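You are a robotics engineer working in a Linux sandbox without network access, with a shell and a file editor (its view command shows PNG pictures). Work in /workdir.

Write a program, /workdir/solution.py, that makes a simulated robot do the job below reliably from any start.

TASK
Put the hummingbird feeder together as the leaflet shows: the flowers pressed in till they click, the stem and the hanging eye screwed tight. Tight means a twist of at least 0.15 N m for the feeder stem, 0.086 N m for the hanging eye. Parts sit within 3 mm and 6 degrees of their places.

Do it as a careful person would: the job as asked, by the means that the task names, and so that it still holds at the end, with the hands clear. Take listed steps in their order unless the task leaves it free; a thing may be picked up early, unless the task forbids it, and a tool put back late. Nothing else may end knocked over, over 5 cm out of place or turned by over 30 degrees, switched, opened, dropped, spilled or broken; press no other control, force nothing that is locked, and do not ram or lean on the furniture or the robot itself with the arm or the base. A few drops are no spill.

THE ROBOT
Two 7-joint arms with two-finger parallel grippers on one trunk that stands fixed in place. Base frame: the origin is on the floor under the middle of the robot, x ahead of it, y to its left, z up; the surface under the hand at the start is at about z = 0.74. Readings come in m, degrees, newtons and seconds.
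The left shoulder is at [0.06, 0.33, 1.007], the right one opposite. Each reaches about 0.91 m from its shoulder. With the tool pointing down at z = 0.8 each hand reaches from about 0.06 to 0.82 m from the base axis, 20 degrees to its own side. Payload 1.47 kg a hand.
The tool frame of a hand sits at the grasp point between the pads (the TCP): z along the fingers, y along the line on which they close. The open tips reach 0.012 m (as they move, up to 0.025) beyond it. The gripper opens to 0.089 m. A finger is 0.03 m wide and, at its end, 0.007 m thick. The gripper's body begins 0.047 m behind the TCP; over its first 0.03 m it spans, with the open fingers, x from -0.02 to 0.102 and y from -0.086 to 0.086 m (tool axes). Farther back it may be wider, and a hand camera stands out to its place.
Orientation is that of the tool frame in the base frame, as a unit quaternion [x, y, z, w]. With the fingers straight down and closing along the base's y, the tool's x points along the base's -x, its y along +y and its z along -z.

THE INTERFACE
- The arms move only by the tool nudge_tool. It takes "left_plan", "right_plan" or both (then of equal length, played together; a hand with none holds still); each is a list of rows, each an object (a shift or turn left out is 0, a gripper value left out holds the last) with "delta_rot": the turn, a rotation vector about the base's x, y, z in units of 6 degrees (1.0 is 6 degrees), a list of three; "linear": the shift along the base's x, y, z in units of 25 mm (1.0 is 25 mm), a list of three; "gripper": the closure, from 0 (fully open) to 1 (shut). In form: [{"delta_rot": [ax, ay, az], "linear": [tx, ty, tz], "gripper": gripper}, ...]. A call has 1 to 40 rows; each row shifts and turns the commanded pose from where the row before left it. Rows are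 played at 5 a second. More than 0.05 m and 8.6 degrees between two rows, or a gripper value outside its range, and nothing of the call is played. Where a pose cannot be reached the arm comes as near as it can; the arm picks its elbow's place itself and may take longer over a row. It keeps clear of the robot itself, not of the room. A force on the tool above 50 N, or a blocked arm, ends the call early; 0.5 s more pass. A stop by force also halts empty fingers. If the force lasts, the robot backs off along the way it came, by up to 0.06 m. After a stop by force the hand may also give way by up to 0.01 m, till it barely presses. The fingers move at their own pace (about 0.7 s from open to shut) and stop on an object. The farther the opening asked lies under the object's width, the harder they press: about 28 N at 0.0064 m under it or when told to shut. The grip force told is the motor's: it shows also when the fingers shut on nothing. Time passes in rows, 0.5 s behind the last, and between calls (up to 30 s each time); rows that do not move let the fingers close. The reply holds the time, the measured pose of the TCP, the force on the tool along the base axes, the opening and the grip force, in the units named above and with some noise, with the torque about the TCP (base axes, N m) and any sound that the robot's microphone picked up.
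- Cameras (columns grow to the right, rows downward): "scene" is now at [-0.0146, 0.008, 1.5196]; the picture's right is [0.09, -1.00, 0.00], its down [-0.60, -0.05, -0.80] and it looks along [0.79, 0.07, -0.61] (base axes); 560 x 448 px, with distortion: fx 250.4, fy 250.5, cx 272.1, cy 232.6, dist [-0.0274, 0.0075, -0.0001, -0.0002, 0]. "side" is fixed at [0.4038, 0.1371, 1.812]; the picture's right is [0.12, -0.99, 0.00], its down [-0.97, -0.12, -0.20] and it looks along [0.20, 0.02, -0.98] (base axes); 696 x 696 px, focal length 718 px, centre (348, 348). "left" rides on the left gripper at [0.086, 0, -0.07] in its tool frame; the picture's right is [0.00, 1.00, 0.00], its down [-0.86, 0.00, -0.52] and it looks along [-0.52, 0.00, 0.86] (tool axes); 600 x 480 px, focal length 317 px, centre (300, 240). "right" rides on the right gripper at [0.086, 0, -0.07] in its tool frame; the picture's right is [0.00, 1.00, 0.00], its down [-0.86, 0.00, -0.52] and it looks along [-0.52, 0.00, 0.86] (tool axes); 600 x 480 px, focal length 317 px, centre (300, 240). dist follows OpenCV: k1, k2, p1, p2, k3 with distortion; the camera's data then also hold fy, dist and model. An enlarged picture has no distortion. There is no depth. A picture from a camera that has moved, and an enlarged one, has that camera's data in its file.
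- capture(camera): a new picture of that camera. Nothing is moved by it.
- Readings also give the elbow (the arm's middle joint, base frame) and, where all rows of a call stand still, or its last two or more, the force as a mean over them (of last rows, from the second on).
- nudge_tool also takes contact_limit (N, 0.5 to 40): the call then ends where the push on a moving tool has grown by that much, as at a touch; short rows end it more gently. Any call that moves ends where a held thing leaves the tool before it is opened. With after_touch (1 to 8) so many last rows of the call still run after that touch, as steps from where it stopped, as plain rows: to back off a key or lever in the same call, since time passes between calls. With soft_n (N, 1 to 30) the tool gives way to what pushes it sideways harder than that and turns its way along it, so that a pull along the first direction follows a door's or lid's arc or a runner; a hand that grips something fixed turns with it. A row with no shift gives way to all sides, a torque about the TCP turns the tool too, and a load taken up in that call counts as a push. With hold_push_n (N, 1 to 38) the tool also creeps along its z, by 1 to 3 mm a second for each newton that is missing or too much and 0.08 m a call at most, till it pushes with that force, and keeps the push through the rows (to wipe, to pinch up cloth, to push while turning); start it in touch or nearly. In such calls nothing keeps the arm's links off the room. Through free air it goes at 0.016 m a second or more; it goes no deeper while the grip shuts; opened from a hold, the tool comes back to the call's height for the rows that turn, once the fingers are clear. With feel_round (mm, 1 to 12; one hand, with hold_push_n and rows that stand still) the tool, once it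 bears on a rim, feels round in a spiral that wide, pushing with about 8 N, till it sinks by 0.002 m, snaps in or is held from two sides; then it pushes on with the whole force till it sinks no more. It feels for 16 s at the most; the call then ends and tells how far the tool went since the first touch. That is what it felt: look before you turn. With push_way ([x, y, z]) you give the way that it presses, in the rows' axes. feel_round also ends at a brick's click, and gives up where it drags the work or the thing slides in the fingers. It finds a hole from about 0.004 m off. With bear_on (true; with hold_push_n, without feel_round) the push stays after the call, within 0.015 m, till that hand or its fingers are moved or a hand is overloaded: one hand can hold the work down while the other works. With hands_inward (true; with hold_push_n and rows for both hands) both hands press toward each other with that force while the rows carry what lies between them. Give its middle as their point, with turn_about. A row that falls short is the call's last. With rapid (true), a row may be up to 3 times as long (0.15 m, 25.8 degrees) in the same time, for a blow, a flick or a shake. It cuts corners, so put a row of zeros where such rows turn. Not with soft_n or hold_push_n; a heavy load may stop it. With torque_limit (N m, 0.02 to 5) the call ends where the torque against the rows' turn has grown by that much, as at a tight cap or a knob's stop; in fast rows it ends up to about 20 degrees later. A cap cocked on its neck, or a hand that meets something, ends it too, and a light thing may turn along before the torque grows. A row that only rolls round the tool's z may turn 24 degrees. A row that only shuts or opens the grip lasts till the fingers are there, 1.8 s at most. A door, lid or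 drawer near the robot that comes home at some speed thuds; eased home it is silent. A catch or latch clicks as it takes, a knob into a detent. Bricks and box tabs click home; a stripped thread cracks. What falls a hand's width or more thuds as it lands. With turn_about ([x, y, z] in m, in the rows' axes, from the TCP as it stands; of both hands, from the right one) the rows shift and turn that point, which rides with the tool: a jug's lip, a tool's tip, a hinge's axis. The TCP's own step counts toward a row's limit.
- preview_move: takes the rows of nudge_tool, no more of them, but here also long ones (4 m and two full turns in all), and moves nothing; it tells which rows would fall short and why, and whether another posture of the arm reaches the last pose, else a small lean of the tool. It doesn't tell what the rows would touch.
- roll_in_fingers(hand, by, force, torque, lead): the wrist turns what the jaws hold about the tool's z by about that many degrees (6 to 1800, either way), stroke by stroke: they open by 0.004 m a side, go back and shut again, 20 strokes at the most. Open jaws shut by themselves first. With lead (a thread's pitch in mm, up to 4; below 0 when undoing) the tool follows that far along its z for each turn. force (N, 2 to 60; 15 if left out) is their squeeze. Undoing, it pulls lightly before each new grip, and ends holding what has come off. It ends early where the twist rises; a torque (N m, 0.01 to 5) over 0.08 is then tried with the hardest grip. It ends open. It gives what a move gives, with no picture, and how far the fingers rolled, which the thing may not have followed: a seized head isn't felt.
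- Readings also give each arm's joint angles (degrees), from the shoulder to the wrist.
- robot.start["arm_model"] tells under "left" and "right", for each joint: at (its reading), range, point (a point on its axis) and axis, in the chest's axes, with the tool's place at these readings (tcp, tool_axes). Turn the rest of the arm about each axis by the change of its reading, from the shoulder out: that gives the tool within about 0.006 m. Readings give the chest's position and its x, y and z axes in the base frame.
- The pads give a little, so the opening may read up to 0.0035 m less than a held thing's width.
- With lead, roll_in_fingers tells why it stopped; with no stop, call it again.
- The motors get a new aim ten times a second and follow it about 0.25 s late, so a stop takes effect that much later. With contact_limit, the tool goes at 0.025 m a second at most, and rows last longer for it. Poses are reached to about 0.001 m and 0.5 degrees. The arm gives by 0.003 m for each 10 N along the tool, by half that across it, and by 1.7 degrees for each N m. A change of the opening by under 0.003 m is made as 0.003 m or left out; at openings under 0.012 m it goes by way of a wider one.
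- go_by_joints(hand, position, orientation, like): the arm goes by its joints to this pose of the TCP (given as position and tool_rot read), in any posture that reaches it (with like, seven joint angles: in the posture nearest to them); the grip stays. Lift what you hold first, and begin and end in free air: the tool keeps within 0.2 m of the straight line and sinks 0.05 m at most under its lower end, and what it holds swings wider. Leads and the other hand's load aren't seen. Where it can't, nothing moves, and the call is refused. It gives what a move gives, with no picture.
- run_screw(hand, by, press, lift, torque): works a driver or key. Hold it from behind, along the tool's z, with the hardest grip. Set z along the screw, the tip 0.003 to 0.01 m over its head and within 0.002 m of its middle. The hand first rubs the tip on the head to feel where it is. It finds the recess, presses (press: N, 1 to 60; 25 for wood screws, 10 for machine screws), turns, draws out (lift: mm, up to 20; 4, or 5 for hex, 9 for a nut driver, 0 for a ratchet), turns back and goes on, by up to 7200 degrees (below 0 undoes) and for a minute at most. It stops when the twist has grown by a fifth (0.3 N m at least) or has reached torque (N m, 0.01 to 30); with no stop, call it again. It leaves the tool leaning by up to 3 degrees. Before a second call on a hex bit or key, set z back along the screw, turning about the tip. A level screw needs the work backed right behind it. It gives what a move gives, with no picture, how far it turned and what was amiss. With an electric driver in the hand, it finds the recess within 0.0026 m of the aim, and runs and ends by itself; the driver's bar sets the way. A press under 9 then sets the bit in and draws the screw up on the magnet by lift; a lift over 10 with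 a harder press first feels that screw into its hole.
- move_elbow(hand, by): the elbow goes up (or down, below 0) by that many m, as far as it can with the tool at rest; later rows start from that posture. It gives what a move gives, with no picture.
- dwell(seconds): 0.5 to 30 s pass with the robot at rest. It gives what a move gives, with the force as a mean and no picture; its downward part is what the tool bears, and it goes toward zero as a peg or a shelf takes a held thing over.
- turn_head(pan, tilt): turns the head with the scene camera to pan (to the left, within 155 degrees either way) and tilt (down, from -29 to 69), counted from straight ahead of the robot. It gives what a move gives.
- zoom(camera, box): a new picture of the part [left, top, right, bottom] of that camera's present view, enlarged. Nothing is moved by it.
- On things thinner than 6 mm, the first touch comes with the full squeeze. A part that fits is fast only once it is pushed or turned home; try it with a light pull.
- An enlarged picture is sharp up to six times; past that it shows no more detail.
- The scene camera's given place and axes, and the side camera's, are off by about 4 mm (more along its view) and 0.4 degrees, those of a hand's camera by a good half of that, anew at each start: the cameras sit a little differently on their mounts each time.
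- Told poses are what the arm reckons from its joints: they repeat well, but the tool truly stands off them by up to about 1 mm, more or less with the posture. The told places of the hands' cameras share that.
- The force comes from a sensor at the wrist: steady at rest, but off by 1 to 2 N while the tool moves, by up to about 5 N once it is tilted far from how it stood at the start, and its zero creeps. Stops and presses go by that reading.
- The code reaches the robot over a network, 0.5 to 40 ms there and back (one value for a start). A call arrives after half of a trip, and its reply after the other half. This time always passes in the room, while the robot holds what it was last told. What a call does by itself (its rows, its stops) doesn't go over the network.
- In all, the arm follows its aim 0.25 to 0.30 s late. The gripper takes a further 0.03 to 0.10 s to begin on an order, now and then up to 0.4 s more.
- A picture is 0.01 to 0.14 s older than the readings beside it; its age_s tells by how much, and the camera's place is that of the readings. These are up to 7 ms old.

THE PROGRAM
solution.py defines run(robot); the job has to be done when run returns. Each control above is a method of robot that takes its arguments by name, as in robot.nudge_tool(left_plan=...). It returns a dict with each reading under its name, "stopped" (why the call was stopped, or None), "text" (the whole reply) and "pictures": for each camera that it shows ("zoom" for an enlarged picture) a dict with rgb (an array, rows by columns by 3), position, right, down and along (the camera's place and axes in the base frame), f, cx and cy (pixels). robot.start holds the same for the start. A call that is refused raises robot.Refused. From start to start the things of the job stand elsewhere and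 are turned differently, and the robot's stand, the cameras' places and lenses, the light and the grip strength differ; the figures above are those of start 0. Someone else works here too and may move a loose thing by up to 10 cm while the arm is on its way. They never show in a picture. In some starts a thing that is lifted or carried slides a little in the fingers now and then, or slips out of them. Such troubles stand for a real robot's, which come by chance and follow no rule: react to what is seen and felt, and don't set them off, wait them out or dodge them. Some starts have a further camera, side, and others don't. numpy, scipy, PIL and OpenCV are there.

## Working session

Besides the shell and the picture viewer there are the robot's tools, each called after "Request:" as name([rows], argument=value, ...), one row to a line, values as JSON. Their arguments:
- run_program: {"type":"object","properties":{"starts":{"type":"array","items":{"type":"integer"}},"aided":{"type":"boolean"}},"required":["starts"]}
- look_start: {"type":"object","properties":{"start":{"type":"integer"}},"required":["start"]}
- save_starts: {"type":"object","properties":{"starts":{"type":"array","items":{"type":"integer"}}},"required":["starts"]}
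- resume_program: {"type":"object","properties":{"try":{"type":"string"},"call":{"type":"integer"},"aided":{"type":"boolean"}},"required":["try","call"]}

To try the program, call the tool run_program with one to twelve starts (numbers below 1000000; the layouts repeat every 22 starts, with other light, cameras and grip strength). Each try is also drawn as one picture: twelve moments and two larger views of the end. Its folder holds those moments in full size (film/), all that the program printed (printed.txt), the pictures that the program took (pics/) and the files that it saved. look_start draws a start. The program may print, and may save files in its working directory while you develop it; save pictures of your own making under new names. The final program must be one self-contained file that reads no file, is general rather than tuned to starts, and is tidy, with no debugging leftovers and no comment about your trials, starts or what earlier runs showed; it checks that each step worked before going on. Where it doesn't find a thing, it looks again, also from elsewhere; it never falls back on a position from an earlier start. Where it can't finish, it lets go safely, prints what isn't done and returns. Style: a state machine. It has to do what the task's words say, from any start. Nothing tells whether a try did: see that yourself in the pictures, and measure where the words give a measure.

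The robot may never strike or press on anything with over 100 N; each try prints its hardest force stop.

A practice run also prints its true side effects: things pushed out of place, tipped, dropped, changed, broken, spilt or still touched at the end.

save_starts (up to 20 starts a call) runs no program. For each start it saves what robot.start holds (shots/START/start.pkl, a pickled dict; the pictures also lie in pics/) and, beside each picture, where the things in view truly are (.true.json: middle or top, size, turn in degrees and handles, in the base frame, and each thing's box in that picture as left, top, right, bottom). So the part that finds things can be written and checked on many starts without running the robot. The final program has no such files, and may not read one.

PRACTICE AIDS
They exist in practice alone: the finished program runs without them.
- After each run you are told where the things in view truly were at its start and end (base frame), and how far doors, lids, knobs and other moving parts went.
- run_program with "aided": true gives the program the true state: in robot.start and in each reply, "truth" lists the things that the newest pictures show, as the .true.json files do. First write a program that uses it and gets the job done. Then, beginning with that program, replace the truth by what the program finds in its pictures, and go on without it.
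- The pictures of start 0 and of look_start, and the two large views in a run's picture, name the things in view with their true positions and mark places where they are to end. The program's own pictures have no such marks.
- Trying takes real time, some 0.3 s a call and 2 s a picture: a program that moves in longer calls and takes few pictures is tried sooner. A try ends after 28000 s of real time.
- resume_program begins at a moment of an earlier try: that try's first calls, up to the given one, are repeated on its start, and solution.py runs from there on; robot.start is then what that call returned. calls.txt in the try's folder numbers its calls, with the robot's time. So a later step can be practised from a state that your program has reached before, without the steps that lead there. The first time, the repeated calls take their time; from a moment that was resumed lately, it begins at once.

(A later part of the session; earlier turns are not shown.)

```bash
cd /workdir; ls; wc -l dev/*.py | tail -40; cat dev/build.sh
```

```text
bak
data
dev
mont.py
pics
runs
shots
show.py
solution.py
start0
t.py
v
    25 dev/e7.py
     2 dev/ed.py
     5 dev/fv.py
    88 dev/hooks.py
   563 dev/job.py
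    13 dev/lg.py
    17 dev/log.py
    48 dev/mc.py
   226 dev/motion.py
   179 dev/motion_old.py
    14 dev/mt.py
    54 dev/parts0.py
   211 dev/plan.py
     8 dev/pn.py
     5 dev/pr.py
     9 dev/ps.py
     7 dev/resume.py
    25 dev/sb.py
   181 dev/shapes.py
    15 dev/t1.py
    12 dev/t10.py
    26 dev/t11.py
    25 dev/t12.py
     6 dev/t13.py
    12 dev/t14.py
    12 dev/t15.py
    11 dev/t16.py
    16 dev/t2.py
     9 dev/t3.py
    24 dev/t4.py
    23 dev/t5.py
     9 dev/t6.py
     6 dev/t7.py
    28 dev/t8.py
    23 dev/t9.py
    60 dev/util.py
   164 dev/vision.py
   231 dev/world.py
    20 dev/x1.py
  3049 total
#!/bin/bash
# build.sh dev [extra.py] | final
cd /workdir/dev
if [ "$1" = final ]; then cat base0.py shapes.py vision.py world.py motion.py plan.py job.py | grep -v '#D$' > ../solution.py
else cat base0.py shapes.py vision.py world.py motion.py plan.py job.py hooks.py $2 > ../solution.py; fi
python -c "compile(open('/workdir/solution.py').read(),'s','exec')" && wc -l ../solution.py
```

```bash
cd /workdir; cat dev/job.py
```

```text
# ---------------------------------------------------------------- The job

class State(Enum):
    SURVEY = auto()
    CHOOSE = auto()
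    LOCATE = auto()
    SEARCH = auto()
    STUDY = auto()
    DRAW = auto()
    DRAG = auto()
    APPROACH = auto()
    GRIP = auto()
    SET_DOWN = auto()
    AIM = auto()
    INSERT = auto()
    PRESS = auto()
    SCREW = auto()
    RELEASE = auto()
    CHECK = auto()
    RECOVER = auto()
    DONE = auto()
    STUCK = auto()


SETBACKS_PER_STEP = 14
SETBACKS_PER_STEP = 9  #D
STATES_PER_STEP = 250
STATES_PER_STEP = 130  #D
FEEDER_RANGE = 0.655
LOOKOUTS = [np.array([x, y, TABLE]) for x in (0.62, 0.84) for y in (0.1, -0.15, 0.38)]
HABITS = (0, 0, 60, -60, 100, -100)
PECKS = ([np.zeros(3)], [np.zeros(3), *circle(1.5 * MM, 6)], [np.zeros(3), *circle(1.5 * MM, 6), *circle(3 * MM, 11)])
LIGHTLY = 3


class Job:
    """The state machine. Each state is the method of its name and returns the next state.

    loose are the parts known to lie about, strays the places where a missing one may be, and suspect the place where
    the part in work was left in doubt. held is that part in the hand's frame, fast whether it has been fastened.
    """

    def __init__(self, robot):
        readings = dict(robot.start)
        self.robot, self.head = robot, Head(robot)
        self.arms = [Arm(robot, readings, side) for side in ("left", "right")]
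        self.ground, self.table = np.full(GRID.shape[:2], TABLE + 0.11, np.float32), None
        self.feeder, self.loose, self.strays, self.lookouts = None, [], [], []
        self.move = self.held = self.depth_error = self.suspect = self.hindered = self.sighted = None
        self.aims, self.fast, self.drawn, self.studied = 0, False, False, False

    def run(self):
        state, step, states, setbacks = State.SURVEY, 0, 0, 0
        while state not in (State.DONE, State.STUCK):
            if len(STEPS) - len(self.steps_left) > step:
                step, states, setbacks = step + 1, 0, 0
            for arm in self.arms:
                arm.habit = HABITS[setbacks % len(HABITS)]
            note(state.name)  #D
            try:
                state, states = getattr(self, state.name.lower())(), states + 1
            except (Setback, self.robot.Refused) as trouble:
                print(f"Setback in {state.name}: {trouble}")
                state, setbacks = State.RECOVER, setbacks + 1
            if setbacks > SETBACKS_PER_STEP or states > STATES_PER_STEP:
                state = State.STUCK
        if state is State.STUCK:
            self.let_go()
        print("Not done: " + ", ".join(kind.name for kind in self.steps_left) if self.steps_left
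              else "The feeder is assembled.")

    # ------------------------------------------------------------ What is known

    @property
    def steps_left(self):
        return STEPS[len(self.feeder.fitted) if self.feeder else 0:]

    @property
    def kind(self):
        return self.steps_left[0]

    @property
    def things(self):
        return self.loose + (self.feeder.parts if self.feeder else [])

    def relief(self, without=None):
        return Relief(self.ground, [part for part in self.things if part is not without])

    def loose_of(self, kind):
        return [part for part in self.loose if part.shape is kind.shape]

    def missing(self, kind):
        return self.steps_left.count(kind) - len(self.loose_of(kind))

    def take_stock(self, view):
        """Notes the loose parts that stand upright in the view, and patches that may be the next part, fallen over."""
        view.explain(self.things, 7.5 * MM)
        on_block = np.abs(self.ground - TABLE - BLOCK_HEIGHT) < MM
        for kind in (COVER, MOAT, FLOWER, STEM, EYE, SEAL):
            height, region = (TABLE + BLOCK_HEIGHT - COVER_TOP, on_block) if kind is FLOWER else (TABLE, self.table)
            for _ in range(self.missing(kind)):
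                part = view.find(kind.shape, height, region)
                if part and not (kind is self.kind and view.overlap(part.middle, self.suspect)):
                    self.loose.append(part)
        if self.steps_left:
            shape, relief = self.kind.shape, self.relief()
            least = 0.2 * np.prod(np.sort(np.ptp(shape.corners, axis=0))[:2]) / CELL ** 2
            spots = [relief.meets(view, blob.mean(axis=0), 12 * MM) for blob in blobs(view.unexplained[shape.tint])
                     if len(blob) > least]
            self.strays += [spot for spot in spots if grown(self.table, -15 * MM)[cells(spot)]][:4]
        note('stock', len(self.loose), min([getattr(p, 'likeness', 1) for p in self.loose] + [1.0]), self.strays)  #D

    def sight_feeder(self, view):
        """Looks for the feeder in the view; where it is not as known, it has to be measured anew."""
        if self.feeder and self.feeder.fitted:
            seen = view.find(COVER.shape, TABLE + COVER.seat, self.table)
        else:
            seen = view.find(CONE, TABLE, self.table)
        if seen and not self.feeder:
            self.feeder = Feeder(seen.at)
        elif seen and apart(seen.at, self.feeder.at) > 6 * MM:
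            self.feeder.move_to(seen.at)
            self.feeder.measured = False
        return seen and seen.at

    def measure_feeder(self, arm):
        feeder = self.feeder
        if feeder.fitted:
            feeder.measure_cover(arm.look(feeder.part(COVER).corners, 10 * MM), arm.fingers)
        else:
            for shape, margin in ((CONE, 22 * MM), (POST, 6 * MM)):
                part = replace(feeder.frame, shape=shape)
                part, support = align([arm.look(part.corners, margin)], part, (8, 8, 0, 0, 0, 0), [arm.fingers], margin)
                note('basin', part.at, support)  #D
                if support < SOUND_FIT:
                    raise Setback("the basin's post is not where it was")
                feeder.move_to(part.at)
        feeder.measured = True
        note('feeder', feeder.at, feeder.frame.yaw, versus(feeder.frame, 'basin'))  #D

    def squeezed(self, part):
        """The ovals that the rubber seal may be between the fingers; none for the other parts."""
        across, widths = self.move.arm.pose.axes[:, 1] @ part.axes, self.move.arm.gap + MM * np.arange(2)
        squeezes = [np.eye(3) - np.outer(across, across) * (1 - width / self.move.hold.span) for width in widths]
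        return [replace(part, shape=Shape("rubber", SEAL.shape.bodies[0] @ squeeze))
                for squeeze in squeezes if self.move.kind is SEAL]

    def sense_held(self, picture):
        """Measures how the part sits in the fingers now."""
        pose, fingers = self.move.arm.pose, [self.move.arm.fingers]
        was = self.held.carried_by(pose)
        part, support = align_best([picture], self.squeezed(was) or [was], snug(was), fingers, 6 * MM)
        note('held', (part.at - was.at) @ pose.axes / MM, support)  #D
        if support < GOOD_FIT or apart(part.at, was.at) > 1.6 * MM:
            was = replace(was, shape=part.shape)
            part, support = align([picture], was, SLIDE, fingers, 10 * MM)
            if support < GOOD_FIT:
                pivot = was.place(UP * self.move.hold.height)
                swung = [was.turned(pivot, angle * pose.axes[:, 1]) for angle in range(-40, 41, 10)]
                part, support = max((part, support), align_best([picture], swung, ANY_POSE, fingers), key=second)
            if support < SOUND_FIT:
                raise Setback(f"the {self.move.kind.name} is not to be seen in the fingers")
            part = part.moved(-pose.axes @ self.depth_error)
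            note('slid', (part.at - was.at) @ pose.axes / MM, part.axes[:, 2] @ pose.axes - was.axes[:, 2] @ pose.axes, support)  #D
        self.held = part.seen_from(pose)
        note('held is', versus(part, self.move.kind.name))  #D

    def count_fitted(self, seat):
        self.feeder.fitted.append(seat.seen_from(self.feeder.frame))
        self.suspect, self.fast, self.drawn = None, False, False

    # ------------------------------------------------------------ Moving

    def is_holding(self):
        return self.held is not None and self.move.arm.grips_something()

    def park(self, but=None):
        for arm in self.arms:
            if arm is not but and np.linalg.norm(arm.at - PARKED[arm.side].at) > 10 * MM:
                arm.travel(PARKED[arm.side], self.relief())

    def go(self, arm, pose, gap):
        """Brings an empty hand to the pose, with the other one out of the way."""
        self.park(but=arm)
        if abs(arm.gap - gap) > 3 * MM:
            arm.open(gap)
        if np.linalg.norm(arm.at - pose.at) < 15 * MM and arm.pose.swing(pose) < 20:
            arm.follow([pose])
        else:
            arm.travel(pose, self.relief())
        if arm.camera_offset is None:
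            arm.calibrate()
            arm.open(gap)

    def close_on(self, move):
        """Lowers the open hand from where it hovers and shuts it on the part."""
        arm, kind, span = move.arm, move.kind, move.hold.span
        arm.settle(np.r_[move.grip.at[:2], arm.at[2]])
        for limit in (4, 7):
            if arm.at[2] > move.grip.at[2] + 2 * MM:
                arm.shift(UP * (move.grip.at[2] - arm.at[2]), 4 * MM, 1, contact_limit=limit)
        if arm.at[2] > move.grip.at[2] + 3 * MM:
            raise Setback(f"the fingers met something on their way to the {kind.name}")
        arm.settle(move.grip.at)
        arm.open(span - 5 * MM if kind is SEAL else 0)
        note('gap', arm.gap, arm.reading('grip_force'), arm.reading('contact_force'))  #D
        if not (arm.grips_something() and (0 if kind is EYE else span - 7 * MM) < arm.gap < span + 3 * MM):
            raise Setback(f"the fingers did not shut on the {kind.name}")

    def open_and_rise(self):
        arm, hold = self.move.arm, self.move.hold
        self.held = None
        arm.open(max(arm.gap, hold.span) + 8 * MM)
        rise = self.move.kind.shape.height - hold.height + hold.room + 20 * MM
        clear = arm.within_reach(arm.pose.moved(UP * rise))
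        arm.shift(UP * 10 * MM, rest=1)
        arm.follow([clear], 0.015)

    def let_go(self):
        """Puts what is held back, or else down right where it is, and takes the hands away."""
        def put_back():
            if self.recover() is State.SET_DOWN:
                self.set_down()

        def put_down():
            if self.is_holding():
                self.move.arm.shift(UP * (TABLE - self.move.arm.at[2]), 4 * MM, contact_limit=4)
                self.open_and_rise()

        for way_out in (put_back, put_down, self.park):
            try:
                way_out()
            except (Setback, self.robot.Refused) as trouble:
                print(f"Setback in letting go: {trouble}")

    # ------------------------------------------------------------ States: finding and choosing

    def survey(self):
        self.move = self.hindered = None
        self.park()
        view = self.head.look()
        self.ground, self.table = view.ground()
        self.loose, self.lookouts, self.studied = [], list(LOOKOUTS), False
        self.strays = [] if self.suspect is None else [self.suspect]
        self.sighted = self.sight_feeder(view)
        self.take_stock(view)
        return State.CHOOSE

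    def choose(self):
        if not self.steps_left:
            return State.DONE
        if not self.feeder:
            return State.SEARCH
        kind, feeder, parts = self.kind, self.feeder, self.loose_of(self.kind)
        if not feeder.measured and not (kind is COVER and all(apart(part.at, feeder.at) < 0.15 for part in parts)):
            return State.SEARCH if self.sighted is None else State.LOCATE
        if self.missing(kind) and self.strays:
            return State.STUDY
        if not parts:
            return State.SEARCH
        if feeder.fitted and apart(feeder.at, SHOULDER["left"]) > FEEDER_RANGE and not self.drawn:
            return State.DRAW
        parts.sort(key=lambda part: apart(part.at, SHOULDER["left"]) - part.tilt)
        for part in parts:
            relief = self.relief(without=part)
            self.move = (feeder.measured and plan_move(self.arms, kind, part, relief, seats=feeder.seats(kind))
                         or plan_move(self.arms, kind, part, relief, table=self.table))
            if self.move:
                note('move', kind.name, self.move.arm.side, self.move.grip, self.move.goal, bool(self.move.seat), part.seen_from(self.move.grip).carried_by(self.move.goal).tilt)  #D
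                return State.APPROACH
        self.hindered, self.suspect = parts[0], parts[0].middle
        beside = feeder.fitted and 0.085 < apart(self.suspect, feeder.at) < 0.17
        return State.DRAW if beside and not self.drawn else State.DRAG

    def locate(self):
        """Measures the feeder from close by, which also tells how far off the head camera is."""
        top = max(part.corners[:, 2].max() for part in self.feeder.parts)
        arm, poses = viewpoints(self.arms[:1], np.r_[self.feeder.at[:2], top], 0.135, self.relief())
        self.go(arm, poses[0], FULL_GAP)
        self.measure_feeder(arm)
        if self.sighted is not None:
            self.head.offset[:2] += (self.feeder.at - self.sighted)[:2]
        note('head offset', self.head.offset)  #D
        return State.SURVEY

    def search(self):
        """Looks over the table with the hand cameras for what the head camera does not show."""
        if not self.lookouts:
            found = self.feeder and self.feeder.measured
            raise Setback(f"the {self.kind.name if found else 'basin'} is nowhere to be seen")
        arm, poses = viewpoints(self.arms, self.lookouts.pop(0), 0.3, self.relief())
        self.go(arm, poses[0], FULL_GAP)
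        view = Overhead([arm.look(GRID[::40, ::40].reshape(-1, 3), 0)])
        if not (self.feeder and self.feeder.measured) and self.sight_feeder(view) is not None:
            return State.LOCATE
        self.take_stock(view)
        return State.CHOOSE

    def study(self):
        """Finds out from two viewpoints whether a stray patch is the next part, and how it lies."""
        kind, spot, pictures = self.kind, self.strays.pop(0), []
        arm, poses = viewpoints(self.arms, spot, 0.28 if kind is COVER else 0.18, self.relief(), (-0.045, 0.045))
        for pose in poses:
            self.go(arm, pose, FULL_GAP)
            pictures.append(arm.look(spot[None], np.ptp(kind.shape.corners, axis=0).max() / 2 + 0.045))
        part, support = any_pose(pictures, kind, spot, self.things)
        note('study', spot, support, part and (part.at, part.tilt, bearing(part.axes[:, 2]), versus(part, kind.name)))  #D
        self.suspect, self.studied = None, True
        if support < GOOD_FIT or any(apart(part.middle, other.middle) < 10 * MM for other in self.loose_of(kind)):
            return State.CHOOSE
        for seat in self.feeder.seats(kind):
            if self.fast and np.linalg.norm(part.at - seat.at) < 3 * MM and part.tilt < NEARLY_UPRIGHT:
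                self.count_fitted(seat)
                return State.SURVEY
        self.loose.append(part)
        self.suspect = None if part.tilt < NEARLY_UPRIGHT else part.middle
        return State.CHOOSE

    def draw(self):
        """Slides the feeder to where the left hand reaches it better, or away from a part that it hinders."""
        kind = next(kind for kind in (MOAT, STEM, COVER) if kind not in self.steps_left)
        part, avoid, self.drawn = self.feeder.part(kind), self.hindered and self.hindered.middle, True
        shift = better_place(self.feeder.at, self.table, Relief(self.ground, self.loose), avoid) - self.feeder.at
        relief = Relief(self.ground, [thing for thing in self.things if thing.shape is not kind.shape])
        ways = grips(self.arms[:1], kind, part, 0, False, relief) if shift.any() else []
        note('draw', shift)  #D
        if not ways:
            return State.CHOOSE
        _, arm, grip = ways[0]
        self.move = Move(kind, kind.holds[0], arm, part, grip, grip.moved(shift))
        self.go(arm, self.move.hover, self.move.hold.gap)
        self.close_on(self.move)
        self.feeder.measured = False
        arm.follow([self.move.goal], 6 * MM)
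        self.feeder.move_to(self.feeder.at + shift)
        self.open_and_rise()
        self.measure_feeder(arm)
        return State.SURVEY

    def drag(self):
        """Draws a part that cannot be gripped as it lies into the open, under the shut fingertips."""
        self.drawn = False
        plan = plan_drag(self.arms, self.hindered, self.table, self.relief(without=self.hindered))
        if not plan:
            raise Setback(f"there is no way to take the {self.kind.name}")
        arm, pose, shift = plan
        note('drag', arm.side, pose, shift)  #D
        self.go(arm, pose.moved(UP * 20 * MM), 0)
        if not arm.shift(-UP * 27 * MM, 1.5 * MM, contact_limit=2.5)["stopped"]:
            raise Setback(f"the fingertips did not meet the {self.kind.name}")
        note('touch', (arm.at - pose.at) / MM, arm.reading('contact_force'))  #D
        arm.shift(shift, 3 * MM, contact_limit=8)
        note('dragged', (arm.at - pose.at) / MM, arm.reading('contact_force'))  #D
        self.suspect = self.suspect + (arm.at - pose.at) * [0.7, 0.7, 0]
        arm.shift(UP * 20 * MM, 4 * MM)
        return State.SURVEY

    # ------------------------------------------------------------ States: taking and carrying

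    def approach(self):
        move, part, kind = self.move, self.move.part, self.move.kind
        self.go(move.arm, move.hover, move.hold.gap)
        self.suspect = part.middle
        picture = move.arm.look(part.corners, 14 * MM)
        guesses = spins_of(part) if part.tilt < NEARLY_UPRIGHT else [part]
        seen, support = align_best([picture], guesses, UPRIGHT, [move.arm.fingers], 12 * MM)
        note('look', (seen.middle - part.middle) / MM, support, versus(seen, kind.name))  #D
        if support < (SOUND_FIT if self.studied else SURE_FIT):
            raise Setback(f"the {kind.name} is not as it was seen")
        self.loose[self.loose.index(part)] = move.part = seen
        turned = kind is EYE and abs(seen.axes[:, 0] @ part.axes[:, 1]) > 0.07
        move.grip = move.grip.moved(seen.middle - part.middle)
        if turned or apart(seen.middle, part.middle) > 6 * MM or move.arm.spare_reach(move.hover) < -2 * MM:
            return State.CHOOSE
        return State.GRIP

    def grip(self):
        move, arm, kind = self.move, self.move.arm, self.move.kind
        self.close_on(move)
        pose, fingers = arm.pose, [arm.fingers]
        off_centre = pose.axes[:, 1] @ (move.part.place(UP * move.hold.height) - pose.at)
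        part = expected = move.part.moved(-off_centre * pose.axes[:, 1])
        picture = arm.look(part.corners, 8 * MM)
        guesses = self.squeezed(part) or (spins_of(part) if kind is FLOWER or part.tilt < NEARLY_UPRIGHT else [part])
        part, support = align_best([picture], guesses, snug(part), fingers, 5 * MM)
        if support < GOOD_FIT:
            part, support = align_best([picture], guesses, ANY_POSE, fingers, 6 * MM)
        note('gripped', part.seen_from(pose).at / MM, support, versus(part, kind.name))  #D
        if support < GOOD_FIT and not move.seat and expected.tilt > NEARLY_UPRIGHT:
            part = expected
        elif support < SOUND_FIT:
            raise Setback(f"the {kind.name} is not between the fingers")
        self.depth_error = (align([picture], part, SLIDE, fingers, 2 * MM)[0].middle - part.middle) @ pose.axes
        note('bias', self.depth_error / MM)  #D
        self.held, self.aims, self.fast = part.seen_from(pose), 0, False
        self.loose.remove(move.part)
        if move.seat and apart(part.at, move.seat.at) < 4 * MM and part.at[2] < TABLE + kind.rest + 3 * MM:
            return self.fastening()
        self.suspect = None
        arm.follow([pose.moved(UP * 20 * MM)], 0.01)
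        return State.AIM if move.seat else State.SET_DOWN

    def set_down(self):
        move, arm = self.move, self.move.arm
        planned = move.part.seen_from(move.grip).carried_by(move.goal)
        arm.travel(arm.within_reach(move.goal.moved(UP * 20 * MM)), self.relief(), self.held)
        if planned.tilt < NEARLY_UPRIGHT:
            if move.goal is not move.grip:
                self.sense_held(arm.look(self.held.carried_by(arm.pose).corners, 12 * MM))
            arm.follow([holding(self.held, planned.at + UP * 16 * MM, move.goal.yaw)])
        above = self.held.carried_by(arm.pose).corners[:, 2].min() - planned.corners[:, 2].min()
        arm.shift(-UP * (above + 4 * MM), 2 * MM, contact_limit=2.5)
        note('set down', (self.held.carried_by(arm.pose).at - planned.at) / MM)  #D
        self.loose.append(planned)
        self.suspect = None if planned.tilt < NEARLY_UPRIGHT else planned.middle
        self.open_and_rise()
        return State.SURVEY

    def aim(self):
        """Holds the part just short of its seat, and measures both in one picture."""
        move, arm, kind, relief = self.move, self.move.arm, self.move.kind, self.relief()
        if self.aims == len(PECKS):
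            raise Setback(f"the {kind.name} does not go in")
        back = 0 if kind is COVER else (move.hold.span / 2 + 2 * MM) * toward(move.goal.yaw)
        foot = np.r_[move.seat.at[:2], TABLE + max(kind.entry + 14 * MM, 0.09 * (kind is COVER))] - back
        arm.travel(arm.within_reach(holding(self.held, foot, move.goal.yaw)), relief, self.held)
        target = self.feeder.target(kind, move.seat)
        picture = arm.look(np.vstack([self.held.carried_by(arm.pose).corners, target.corners]), 10 * MM)
        self.sense_held(picture)
        if kind is not COVER:
            others = [arm.fingers, self.held.carried_by(arm.pose)]
            seen, support = align([picture], target, (5, 5, 0, 0, 0, 0), others, 8 * MM)
            note('target', (seen.at - target.at) / MM, support)  #D
            if support < SOUND_FIT:
                raise Setback(f"the place for the {kind.name} is not where it was")
            move.seat = move.seat.moved(seen.at - target.at)
            self.feeder.move_to(self.feeder.at + seen.at - target.at)
        home = holding(self.held, move.seat.at, move.goal.yaw)
        if abs(home.lean) > kind.lean + 15 or relief.clearance(home.place(hand_points(arm.gap)), 0) < -2 * MM:
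            raise Setback(f"the {kind.name} has slid too far in the fingers")
        self.aims += 1
        return State.INSERT

    # ------------------------------------------------------------ States: fitting

    def insert(self):
        """Lowers the part into its seat; where it meets the rim instead, tries close beside."""
        move, arm, kind = self.move, self.move.arm, self.move.kind
        for aside in PECKS[self.aims - 1]:
            above = holding(self.held, np.r_[move.seat.at[:2], TABLE + kind.entry + 4 * MM] + aside, move.goal.yaw)
            arm.follow([replace(above, at=np.r_[above.at[:2], arm.at[2]]), above], 0.01)
            arm.settle(above.at)
            rest = above.at[2] - 4 * MM - kind.entry + kind.rest
            for limit in (3, 6):
                reply = arm.shift(UP * (rest - 6 * MM - arm.at[2]), 2.5 * MM, contact_limit=limit)
                self.fast |= clicks(reply)
                note('down', aside / MM, (arm.at[2] - rest) / MM, arm.reading('contact_force'), bool(reply['stopped']), reply.get('heard'))  #D
                if not self.is_holding():
                    self.suspect = move.seat.middle
                    raise Setback(f"the {kind.name} has left the fingers")
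                if not (reply["stopped"] or self.fast):
                    raise Setback(f"the {kind.name} met nothing where the feeder should be")
                if arm.at[2] < rest + 3 * MM:
                    return self.fastening()
            arm.shift(UP * (above.at[2] - arm.at[2]), 5 * MM)
        return State.AIM

    def fastening(self):
        """Takes note that the part now sits on the feeder, and gives the state that fastens it."""
        move, kind = self.move, self.move.kind
        move.part = self.held.carried_by(move.arm.pose)
        self.held, self.suspect = None, move.seat.middle
        self.fast |= kind is not FLOWER and not kind.twist
        return State.SCREW if kind.twist else State.PRESS if kind is FLOWER else State.RELEASE

    def press(self):
        for force in (18, 26, 36):
            if not self.fast:
                self.fast = clicks(self.move.arm.bear_down(force))
                note('press', force, self.fast, self.move.arm.reading('contact_force'), self.move.arm.at)  #D
        self.move.arm.bear_down(LIGHTLY)
        return State.RELEASE

    def screw(self):
        """Turns the part down in half turns about its own axis, then tightens it."""
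        move, arm, kind = self.move, self.move.arm, self.move.kind
        axis = np.r_[move.part.at[:2], move.goal.at[2] + kind.rest - kind.seat]
        end, turned = arm.heading(axis) - 90, 0.0
        askew = apart(axis, arm.at) > 1.5 * MM or np.hypot(arm.pose.lean, arm.pose.bank) > 2
        note('axis', (axis - arm.at) / MM, arm.pose.lean, arm.pose.bank)  #D
        while turned < 2400:
            if askew or arm.pose.yaw < end + 30:
                lower = min(turned / 360 * PITCH, kind.rest - kind.seat)
                fresh = Pose(axis - UP * lower, arm.pose.yaw + 180 * (arm.pose.yaw < end + 30))
                arm.open(move.hold.gap)
                if askew:
                    arm.follow([replace(fresh, yaw=arm.pose.yaw)], 4 * MM)
                arm.roll(fresh.yaw - arm.pose.yaw)
                arm.settle(fresh.at)
                arm.open(0)
                if not arm.grips_something():
                    raise Setback(f"the {kind.name} is no longer between the fingers")
            yaw, askew = arm.pose.yaw, False
            arm.play([row()] * 3, hold_push_n=LIGHTLY)
            stopped = arm.roll(end - yaw, 15, hold_push_n=LIGHTLY, torque_limit=0.065)["stopped"]
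            note('stroke', turned + yaw - arm.pose.yaw, arm.at, arm.gap, arm.reading('contact_force'), arm.reading('torque'), bool(stopped))  #D
            if stopped and self.tighten():
                self.fast = True
                return State.RELEASE
            turned += max(yaw - arm.pose.yaw, 30)
        raise Setback(f"the {kind.name} does not get tight")

    def tighten(self):
        """Turns on by small steps, bearing down so that the basin cannot follow. Tells whether the twist was met."""
        arm, twists = self.move.arm, []
        arm.bear_down(16)
        while len(twists) < 14 and not (twists and twists[-1] >= self.move.kind.twist):
            arm.play([row(turn=-3 * UP), row(), row()])
            twists.append(float(arm.reading("torque")[2]))
        note('twists', twists, arm.reading('contact_force'))  #D
        arm.bear_down(LIGHTLY)
        return twists[-1] >= self.move.kind.twist

    def release(self):
        self.open_and_rise()
        return State.CHECK

    def check(self):
        """Counts the part as fitted only when it is seen in its seat."""
        move, arm, kind, feeder = self.move, self.move.arm, self.move.kind, self.feeder
        seat = min(feeder.seats(kind), key=lambda one: apart(one.at, move.seat.at)).seen_from(feeder.frame)
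        feeder.fitted.append(seat)
        try:
            self.measure_feeder(arm)
        finally:
            feeder.fitted.remove(seat)
        seat = seat.carried_by(feeder.frame)
        part = feeder.target(kind, seat) if kind is COVER else seat
        others = [arm.fingers] + ([feeder.part(STEM)] if kind is SEAL else [])
        seen, support = align_best([arm.look(part.corners, 8 * MM)], spins_of(part), SEATED, others, 5 * MM)
        note('check', (seen.at - part.at) / MM, support)  #D
        felt_home = self.fast and (kind is FLOWER or kind.twist)
        if support < SOUND_FIT or np.linalg.norm(seen.at - part.at) > (4.5 if felt_home else 2.8) * MM:
            raise Setback(f"the {kind.name} is not in its seat")
        self.count_fitted(seat)
        return State.SURVEY

    def recover(self):
        """Brings a held part back to where it was taken, or else frees the hand, and starts the step afresh."""
        if self.feeder:
            self.feeder.measured = False
        if self.is_holding():
            self.move.goal, self.move.seat = self.move.grip, None
            return State.SET_DOWN
        if self.move:
            self.open_and_rise()
        return State.SURVEY


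def run(robot):
    Job(robot).run()
```

```bash
cd /workdir; cat dev/base0.py dev/shapes.py
```

```text
"""Assembles the hummingbird feeder: cover, six flowers, stem, ant moat, seal and hanging eye.

The head camera finds the parts, a hand camera measures each one against a model of its shape, and touch, sound and
twist tell when it is home. Lengths are in metres and angles in degrees, unless a name or docstring says mm.
"""
from dataclasses import dataclass, field, replace
from enum import Enum, auto
from functools import cached_property, lru_cache
from itertools import islice, product
from operator import itemgetter

import cv2
import numpy as np
from scipy.ndimage import gaussian_filter1d
from scipy.spatial.transform import Rotation

MM = 0.001
UP = np.array([0.0, 0.0, 1.0])
TABLE = 0.74
first, second = itemgetter(0), itemgetter(1)


class Setback(Exception):
    """A step did not work; the machine looks again and retries."""


def turn_z(degrees):
    c, s = np.cos(np.radians(degrees)), np.sin(np.radians(degrees))
    return np.array([[c, -s, 0], [s, c, 0], [0, 0, 1]])


def turn_y(degrees):
    c, s = np.cos(np.radians(degrees)), np.sin(np.radians(degrees))
    return np.array([[c, 0, s], [0, 1, 0], [-s, 0, c]])


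def toward(degrees):
    return turn_z(degrees)[:, 0]


def bearing(vector):
    return float(np.degrees(np.arctan2(vector[1], vector[0])))


def wrap(degrees):
    return (degrees + 180) % 360 - 180


def apart(a, b):
    return float(np.hypot(a[0] - b[0], a[1] - b[1]))


def unit(vectors):
    return vectors / np.maximum(np.linalg.norm(vectors, axis=-1, keepdims=True), 1e-12)


def circle(radius, count):
    return np.array([radius * toward(360 * k / count) for k in range(count)])


# ---------------------------------------------------------------- The parts

def lathe(profile, sides=36, petals=0.0):
    """Loops of a turned body from its (radius, height) outline in mm, listed from the bottom outward and up."""
    angle = np.arange(sides) * 2 * np.pi / sides
    radius, height = np.array(profile, float).T[:, :, None]
    radius = radius * (1 - np.reshape(petals, (-1, 1)) * (1 - np.abs(np.cos(2.5 * angle))))
    return np.stack([radius * np.cos(angle), radius * np.sin(angle), height + 0 * angle], axis=2)


def hoop(radius, wire, sides=36):
    angle = np.arange(21) * np.pi / 10
    return lathe(np.c_[radius + wire * np.cos(angle), wire * np.sin(angle)], sides)


def slab(sections):
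    """Loops of a bar from its cross-sections (height, half length in x, y from, y to) in mm."""
    loops = [[(half, low, z), (half, high, z), (-half, high, z), (-half, low, z)] for z, half, low, high in sections]
    loops = np.array(loops, float)
    ends = np.repeat(loops.mean(axis=1, keepdims=True), 4, axis=1)
    return np.concatenate([ends[:1], loops, ends[-1:]])


class Shape:
    """A surface of quads, with sample points along all edges that can show in a picture.

    spins are the turns about its axis under which its outline differs.
    """

    def __init__(self, tint, *bodies, spacing=1.5, spins=(0,)):
        self.tint, self.bodies, self.spins = tint, bodies, spins
        quads, normals, samples = [], [], []
        for loops in bodies:
            beside = np.roll(loops, -1, axis=1)
            normal = unit(np.cross(beside[1:] - loops[:-1], loops[1:] - beside[:-1]))
            quads.append(np.stack([loops[:-1], beside[:-1], beside[1:], loops[1:]], axis=2).reshape(-1, 4, 3))
            normals.append(normal.reshape(-1, 3))
            for edges in ((loops[1:-1], beside[1:-1], normal[:-1], normal[1:]),
                          (loops[:-1], loops[1:], normal, np.roll(normal, 1, axis=1))):
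                start, end, one, other = (array.reshape(-1, 3) for array in edges)
                count = np.ceil(np.linalg.norm(end - start, axis=1) / spacing).astype(int)
                edge = np.repeat(np.arange(len(count)), count)
                share = (np.arange(len(edge)) - (np.cumsum(count) - count)[edge] + 0.5) / count[edge]
                samples.append(np.c_[(start[edge] + (end - start)[edge] * share[:, None]) * MM,
                                     unit(end - start)[edge], one[edge], other[edge]])
        self.quads, self.normals = np.vstack(quads) * MM, np.vstack(normals)
        self.points, self.tangents, self.one, self.other = np.split(np.vstack(samples), 4, axis=1)
        self.sharp = np.sum(self.one * self.other, axis=1) < 0.8
        self.corners = np.unique(self.quads.reshape(-1, 3).round(5), axis=0)
        self.height = float(np.ptp(self.corners[:, 2]))
        self.middle = (self.corners.min(axis=0) + self.corners.max(axis=0)) / 2


@dataclass(eq=False)
class Part:
    """A shape somewhere in the room; at is the middle of its foot."""
    shape: Shape
    at: np.ndarray
    axes: np.ndarray = field(default_factory=lambda: np.eye(3))

    def place(self, points):
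        return self.at + np.asarray(points) @ self.axes.T

    def moved(self, by):
        return replace(self, at=self.at + by)

    def spun(self, degrees):
        return replace(self, axes=self.axes @ turn_z(degrees))

    def turned(self, pivot, degrees):
        """Turned about the pivot by a rotation vector in the room's axes."""
        turn = Rotation.from_rotvec(degrees, degrees=True).as_matrix()
        return replace(self, at=pivot + turn @ (self.at - pivot), axes=turn @ self.axes)

    def seen_from(self, frame):
        return Part(self.shape, (self.at - frame.at) @ frame.axes, frame.axes.T @ self.axes)

    def carried_by(self, frame):
        return Part(self.shape, frame.place(self.at), frame.axes @ self.axes)

    @property
    def corners(self):
        return self.place(self.shape.corners)

    @property
    def middle(self):
        return self.place(self.shape.middle)

    @property
    def yaw(self):
        return bearing(self.axes[:, 0])

    @property
    def tilt(self):
        return float(np.degrees(np.arccos(np.clip(self.axes[2, 2], -1, 1))))


HOLES = circle(56 * MM, 6)
COVER_TOP = 12 * MM
PITCH = 1.5 * MM
BOWL = Shape("clear", lathe([(0, 0), (85, 0), (85, 42), (80, 42), (50, 3.6), (0, 3.6)]), spacing=10)
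CONE = Shape("red", lathe([(0, 3.4), (12.93, 3.4), (9, 41.8), (0, 41.8)]))
POST = Shape("gold", lathe([(4.05, 64), (4.05, 74.4), (3.05, 77.1), (0, 77.1)], 24), spacing=0.7)
HOLE = Shape("red", lathe([(6.2, 12), (5.18, 12), (5.18, 8.4), (6.2, 8.4)], 18), spacing=0.7)
THREAD = [(2.97, 90.5), (2.97, 101), (2, 102), (0, 102)]
ROD = Shape("gold", lathe(THREAD, 24) - [0, 0, 0.9], spacing=0.7)


@dataclass(eq=False)
class Hold:
    """Where the fingers take a part that is tilted by from_tilt or more: its width there, the height above its foot,
    and how far the fingertips may reach past that while the part stands on end."""
    span: float
    height: float
    room: float
    from_tilt: float = 0.0

    @property
    def gap(self):
        return self.span + 14 * MM


@dataclass(eq=False)
class Kind:
    """How a part is handled.

    Its foot meets the feeder at the height entry above the table, slides in to rest, and is home at seat. lean is the
    most the hand may lean when fitting it, and twist (N m) what a screwed part is tightened to. tilts are those at
    which it may be let go on the table, the best first, and topple is the most it may tilt when it falls.
    """
    name: str
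    shape: Shape
    holds: list
    entry: float
    rest: float
    seat: float
    tilts: tuple
    topple: float
    lean: float = 0.0
    twist: float = 0.0

    def hold_for(self, part):
        return [hold for hold in self.holds if part.tilt >= hold.from_tilt][-1]


COVER = Kind(
    "cover",
    Shape("red", lathe([(0, 0), (89, 0), (89, 10.4), (83, 12), (15.3, 12), (15.3, 29.8), (4.35, 29.8), (4.35, 12),
                        (0, 12)], 60),
          hoop(105.6, 2.25, 60) + [0, 0, 9.7], *(HOLE.bodies[0] + at / MM for at in HOLES), spacing=4),
    [Hold(0.031, 0.022, 0.007)], entry=0.069, rest=0.034, seat=0.034, tilts=(0,), topple=45, lean=36)
FLOWER = Kind(
    "flower",
    Shape("gold", lathe([(0, 0), (3, 0), (4.6, 4), (4.6, 12), (13.8, 12.5), (16.3, 19.7), (14.6, 21.9), (2, 18.3),
                         (2, 18.29), (0, 18.29)], 60, [0, 0, 0, 0, 0.09, 0.18, 0.17, 0, 0, 0]), spins=range(0, 72, 12)),
    [Hold(0.031, 0.0185, 0.004), Hold(0.0092, 0.006, 0.005, from_tilt=120)],
    entry=0.046, rest=0.038, seat=0.034, tilts=(49, 70, 90), topple=180, lean=36)
STEM = Kind(
    "stem",
    Shape("gold", lathe([(0, 0), (13, 0), (13, 16.8), (6.8, 20.7), (6.8, 53), (12, 56.5), (12, 58.7), (2.74, 58.7),
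                         (2.74, 90), *THREAD])),
    [Hold(0.024, 0.0575, 0.0135)], entry=0.077, rest=0.068, seat=0.064, tilts=(0, 90), topple=90, twist=0.23)
MOAT = Kind(
    "ant moat",
    Shape("red", lathe([(0, 0), (24, 0), (28.1, 25.5), (25, 25.5), (21.5, 2.5), (8, 2.5), (8, 22.5), (3.5, 22.5),
                        (3.5, 2), (0, 2)]), spacing=3),
    [Hold(0.056, 0.023, 0.010), Hold(0.054, 0.016, 0.006, from_tilt=140)],
    entry=0.166, rest=0.123, seat=0.123, tilts=(0, 55, 99), topple=180, lean=44)
SEAL = Kind(
    "seal",
    Shape("rubber", lathe([(3.65, 0), (10, 0), (10, 7), (4.4, 7), (3.65, 6.3), (3.65, 0)])),
    [Hold(0.020, 0.0055, 0.0037), Hold(0.020, 0.0035, 0.0017, from_tilt=30)],
    entry=0.166, rest=0.146, seat=0.146, tilts=(0, 55, 90), topple=90)
EYE = Kind(
    "hanging eye",
    Shape("gold", lathe([(0, 0), (11.1, 0), (11.1, 12.8), (4, 18), (0, 18)]),
          hoop(14.05, 2.8) @ turn_y(90) @ turn_z(90) + [0, 0, 30], spins=range(0, 180, 15)),
    [Hold(0.036, 0.030, 0.009)], entry=0.166, rest=0.157, seat=0.154, tilts=(0, 14, 104), topple=115, twist=0.135)
STEPS = [COVER] + [FLOWER] * 6 + [STEM, MOAT, SEAL, EYE]
```

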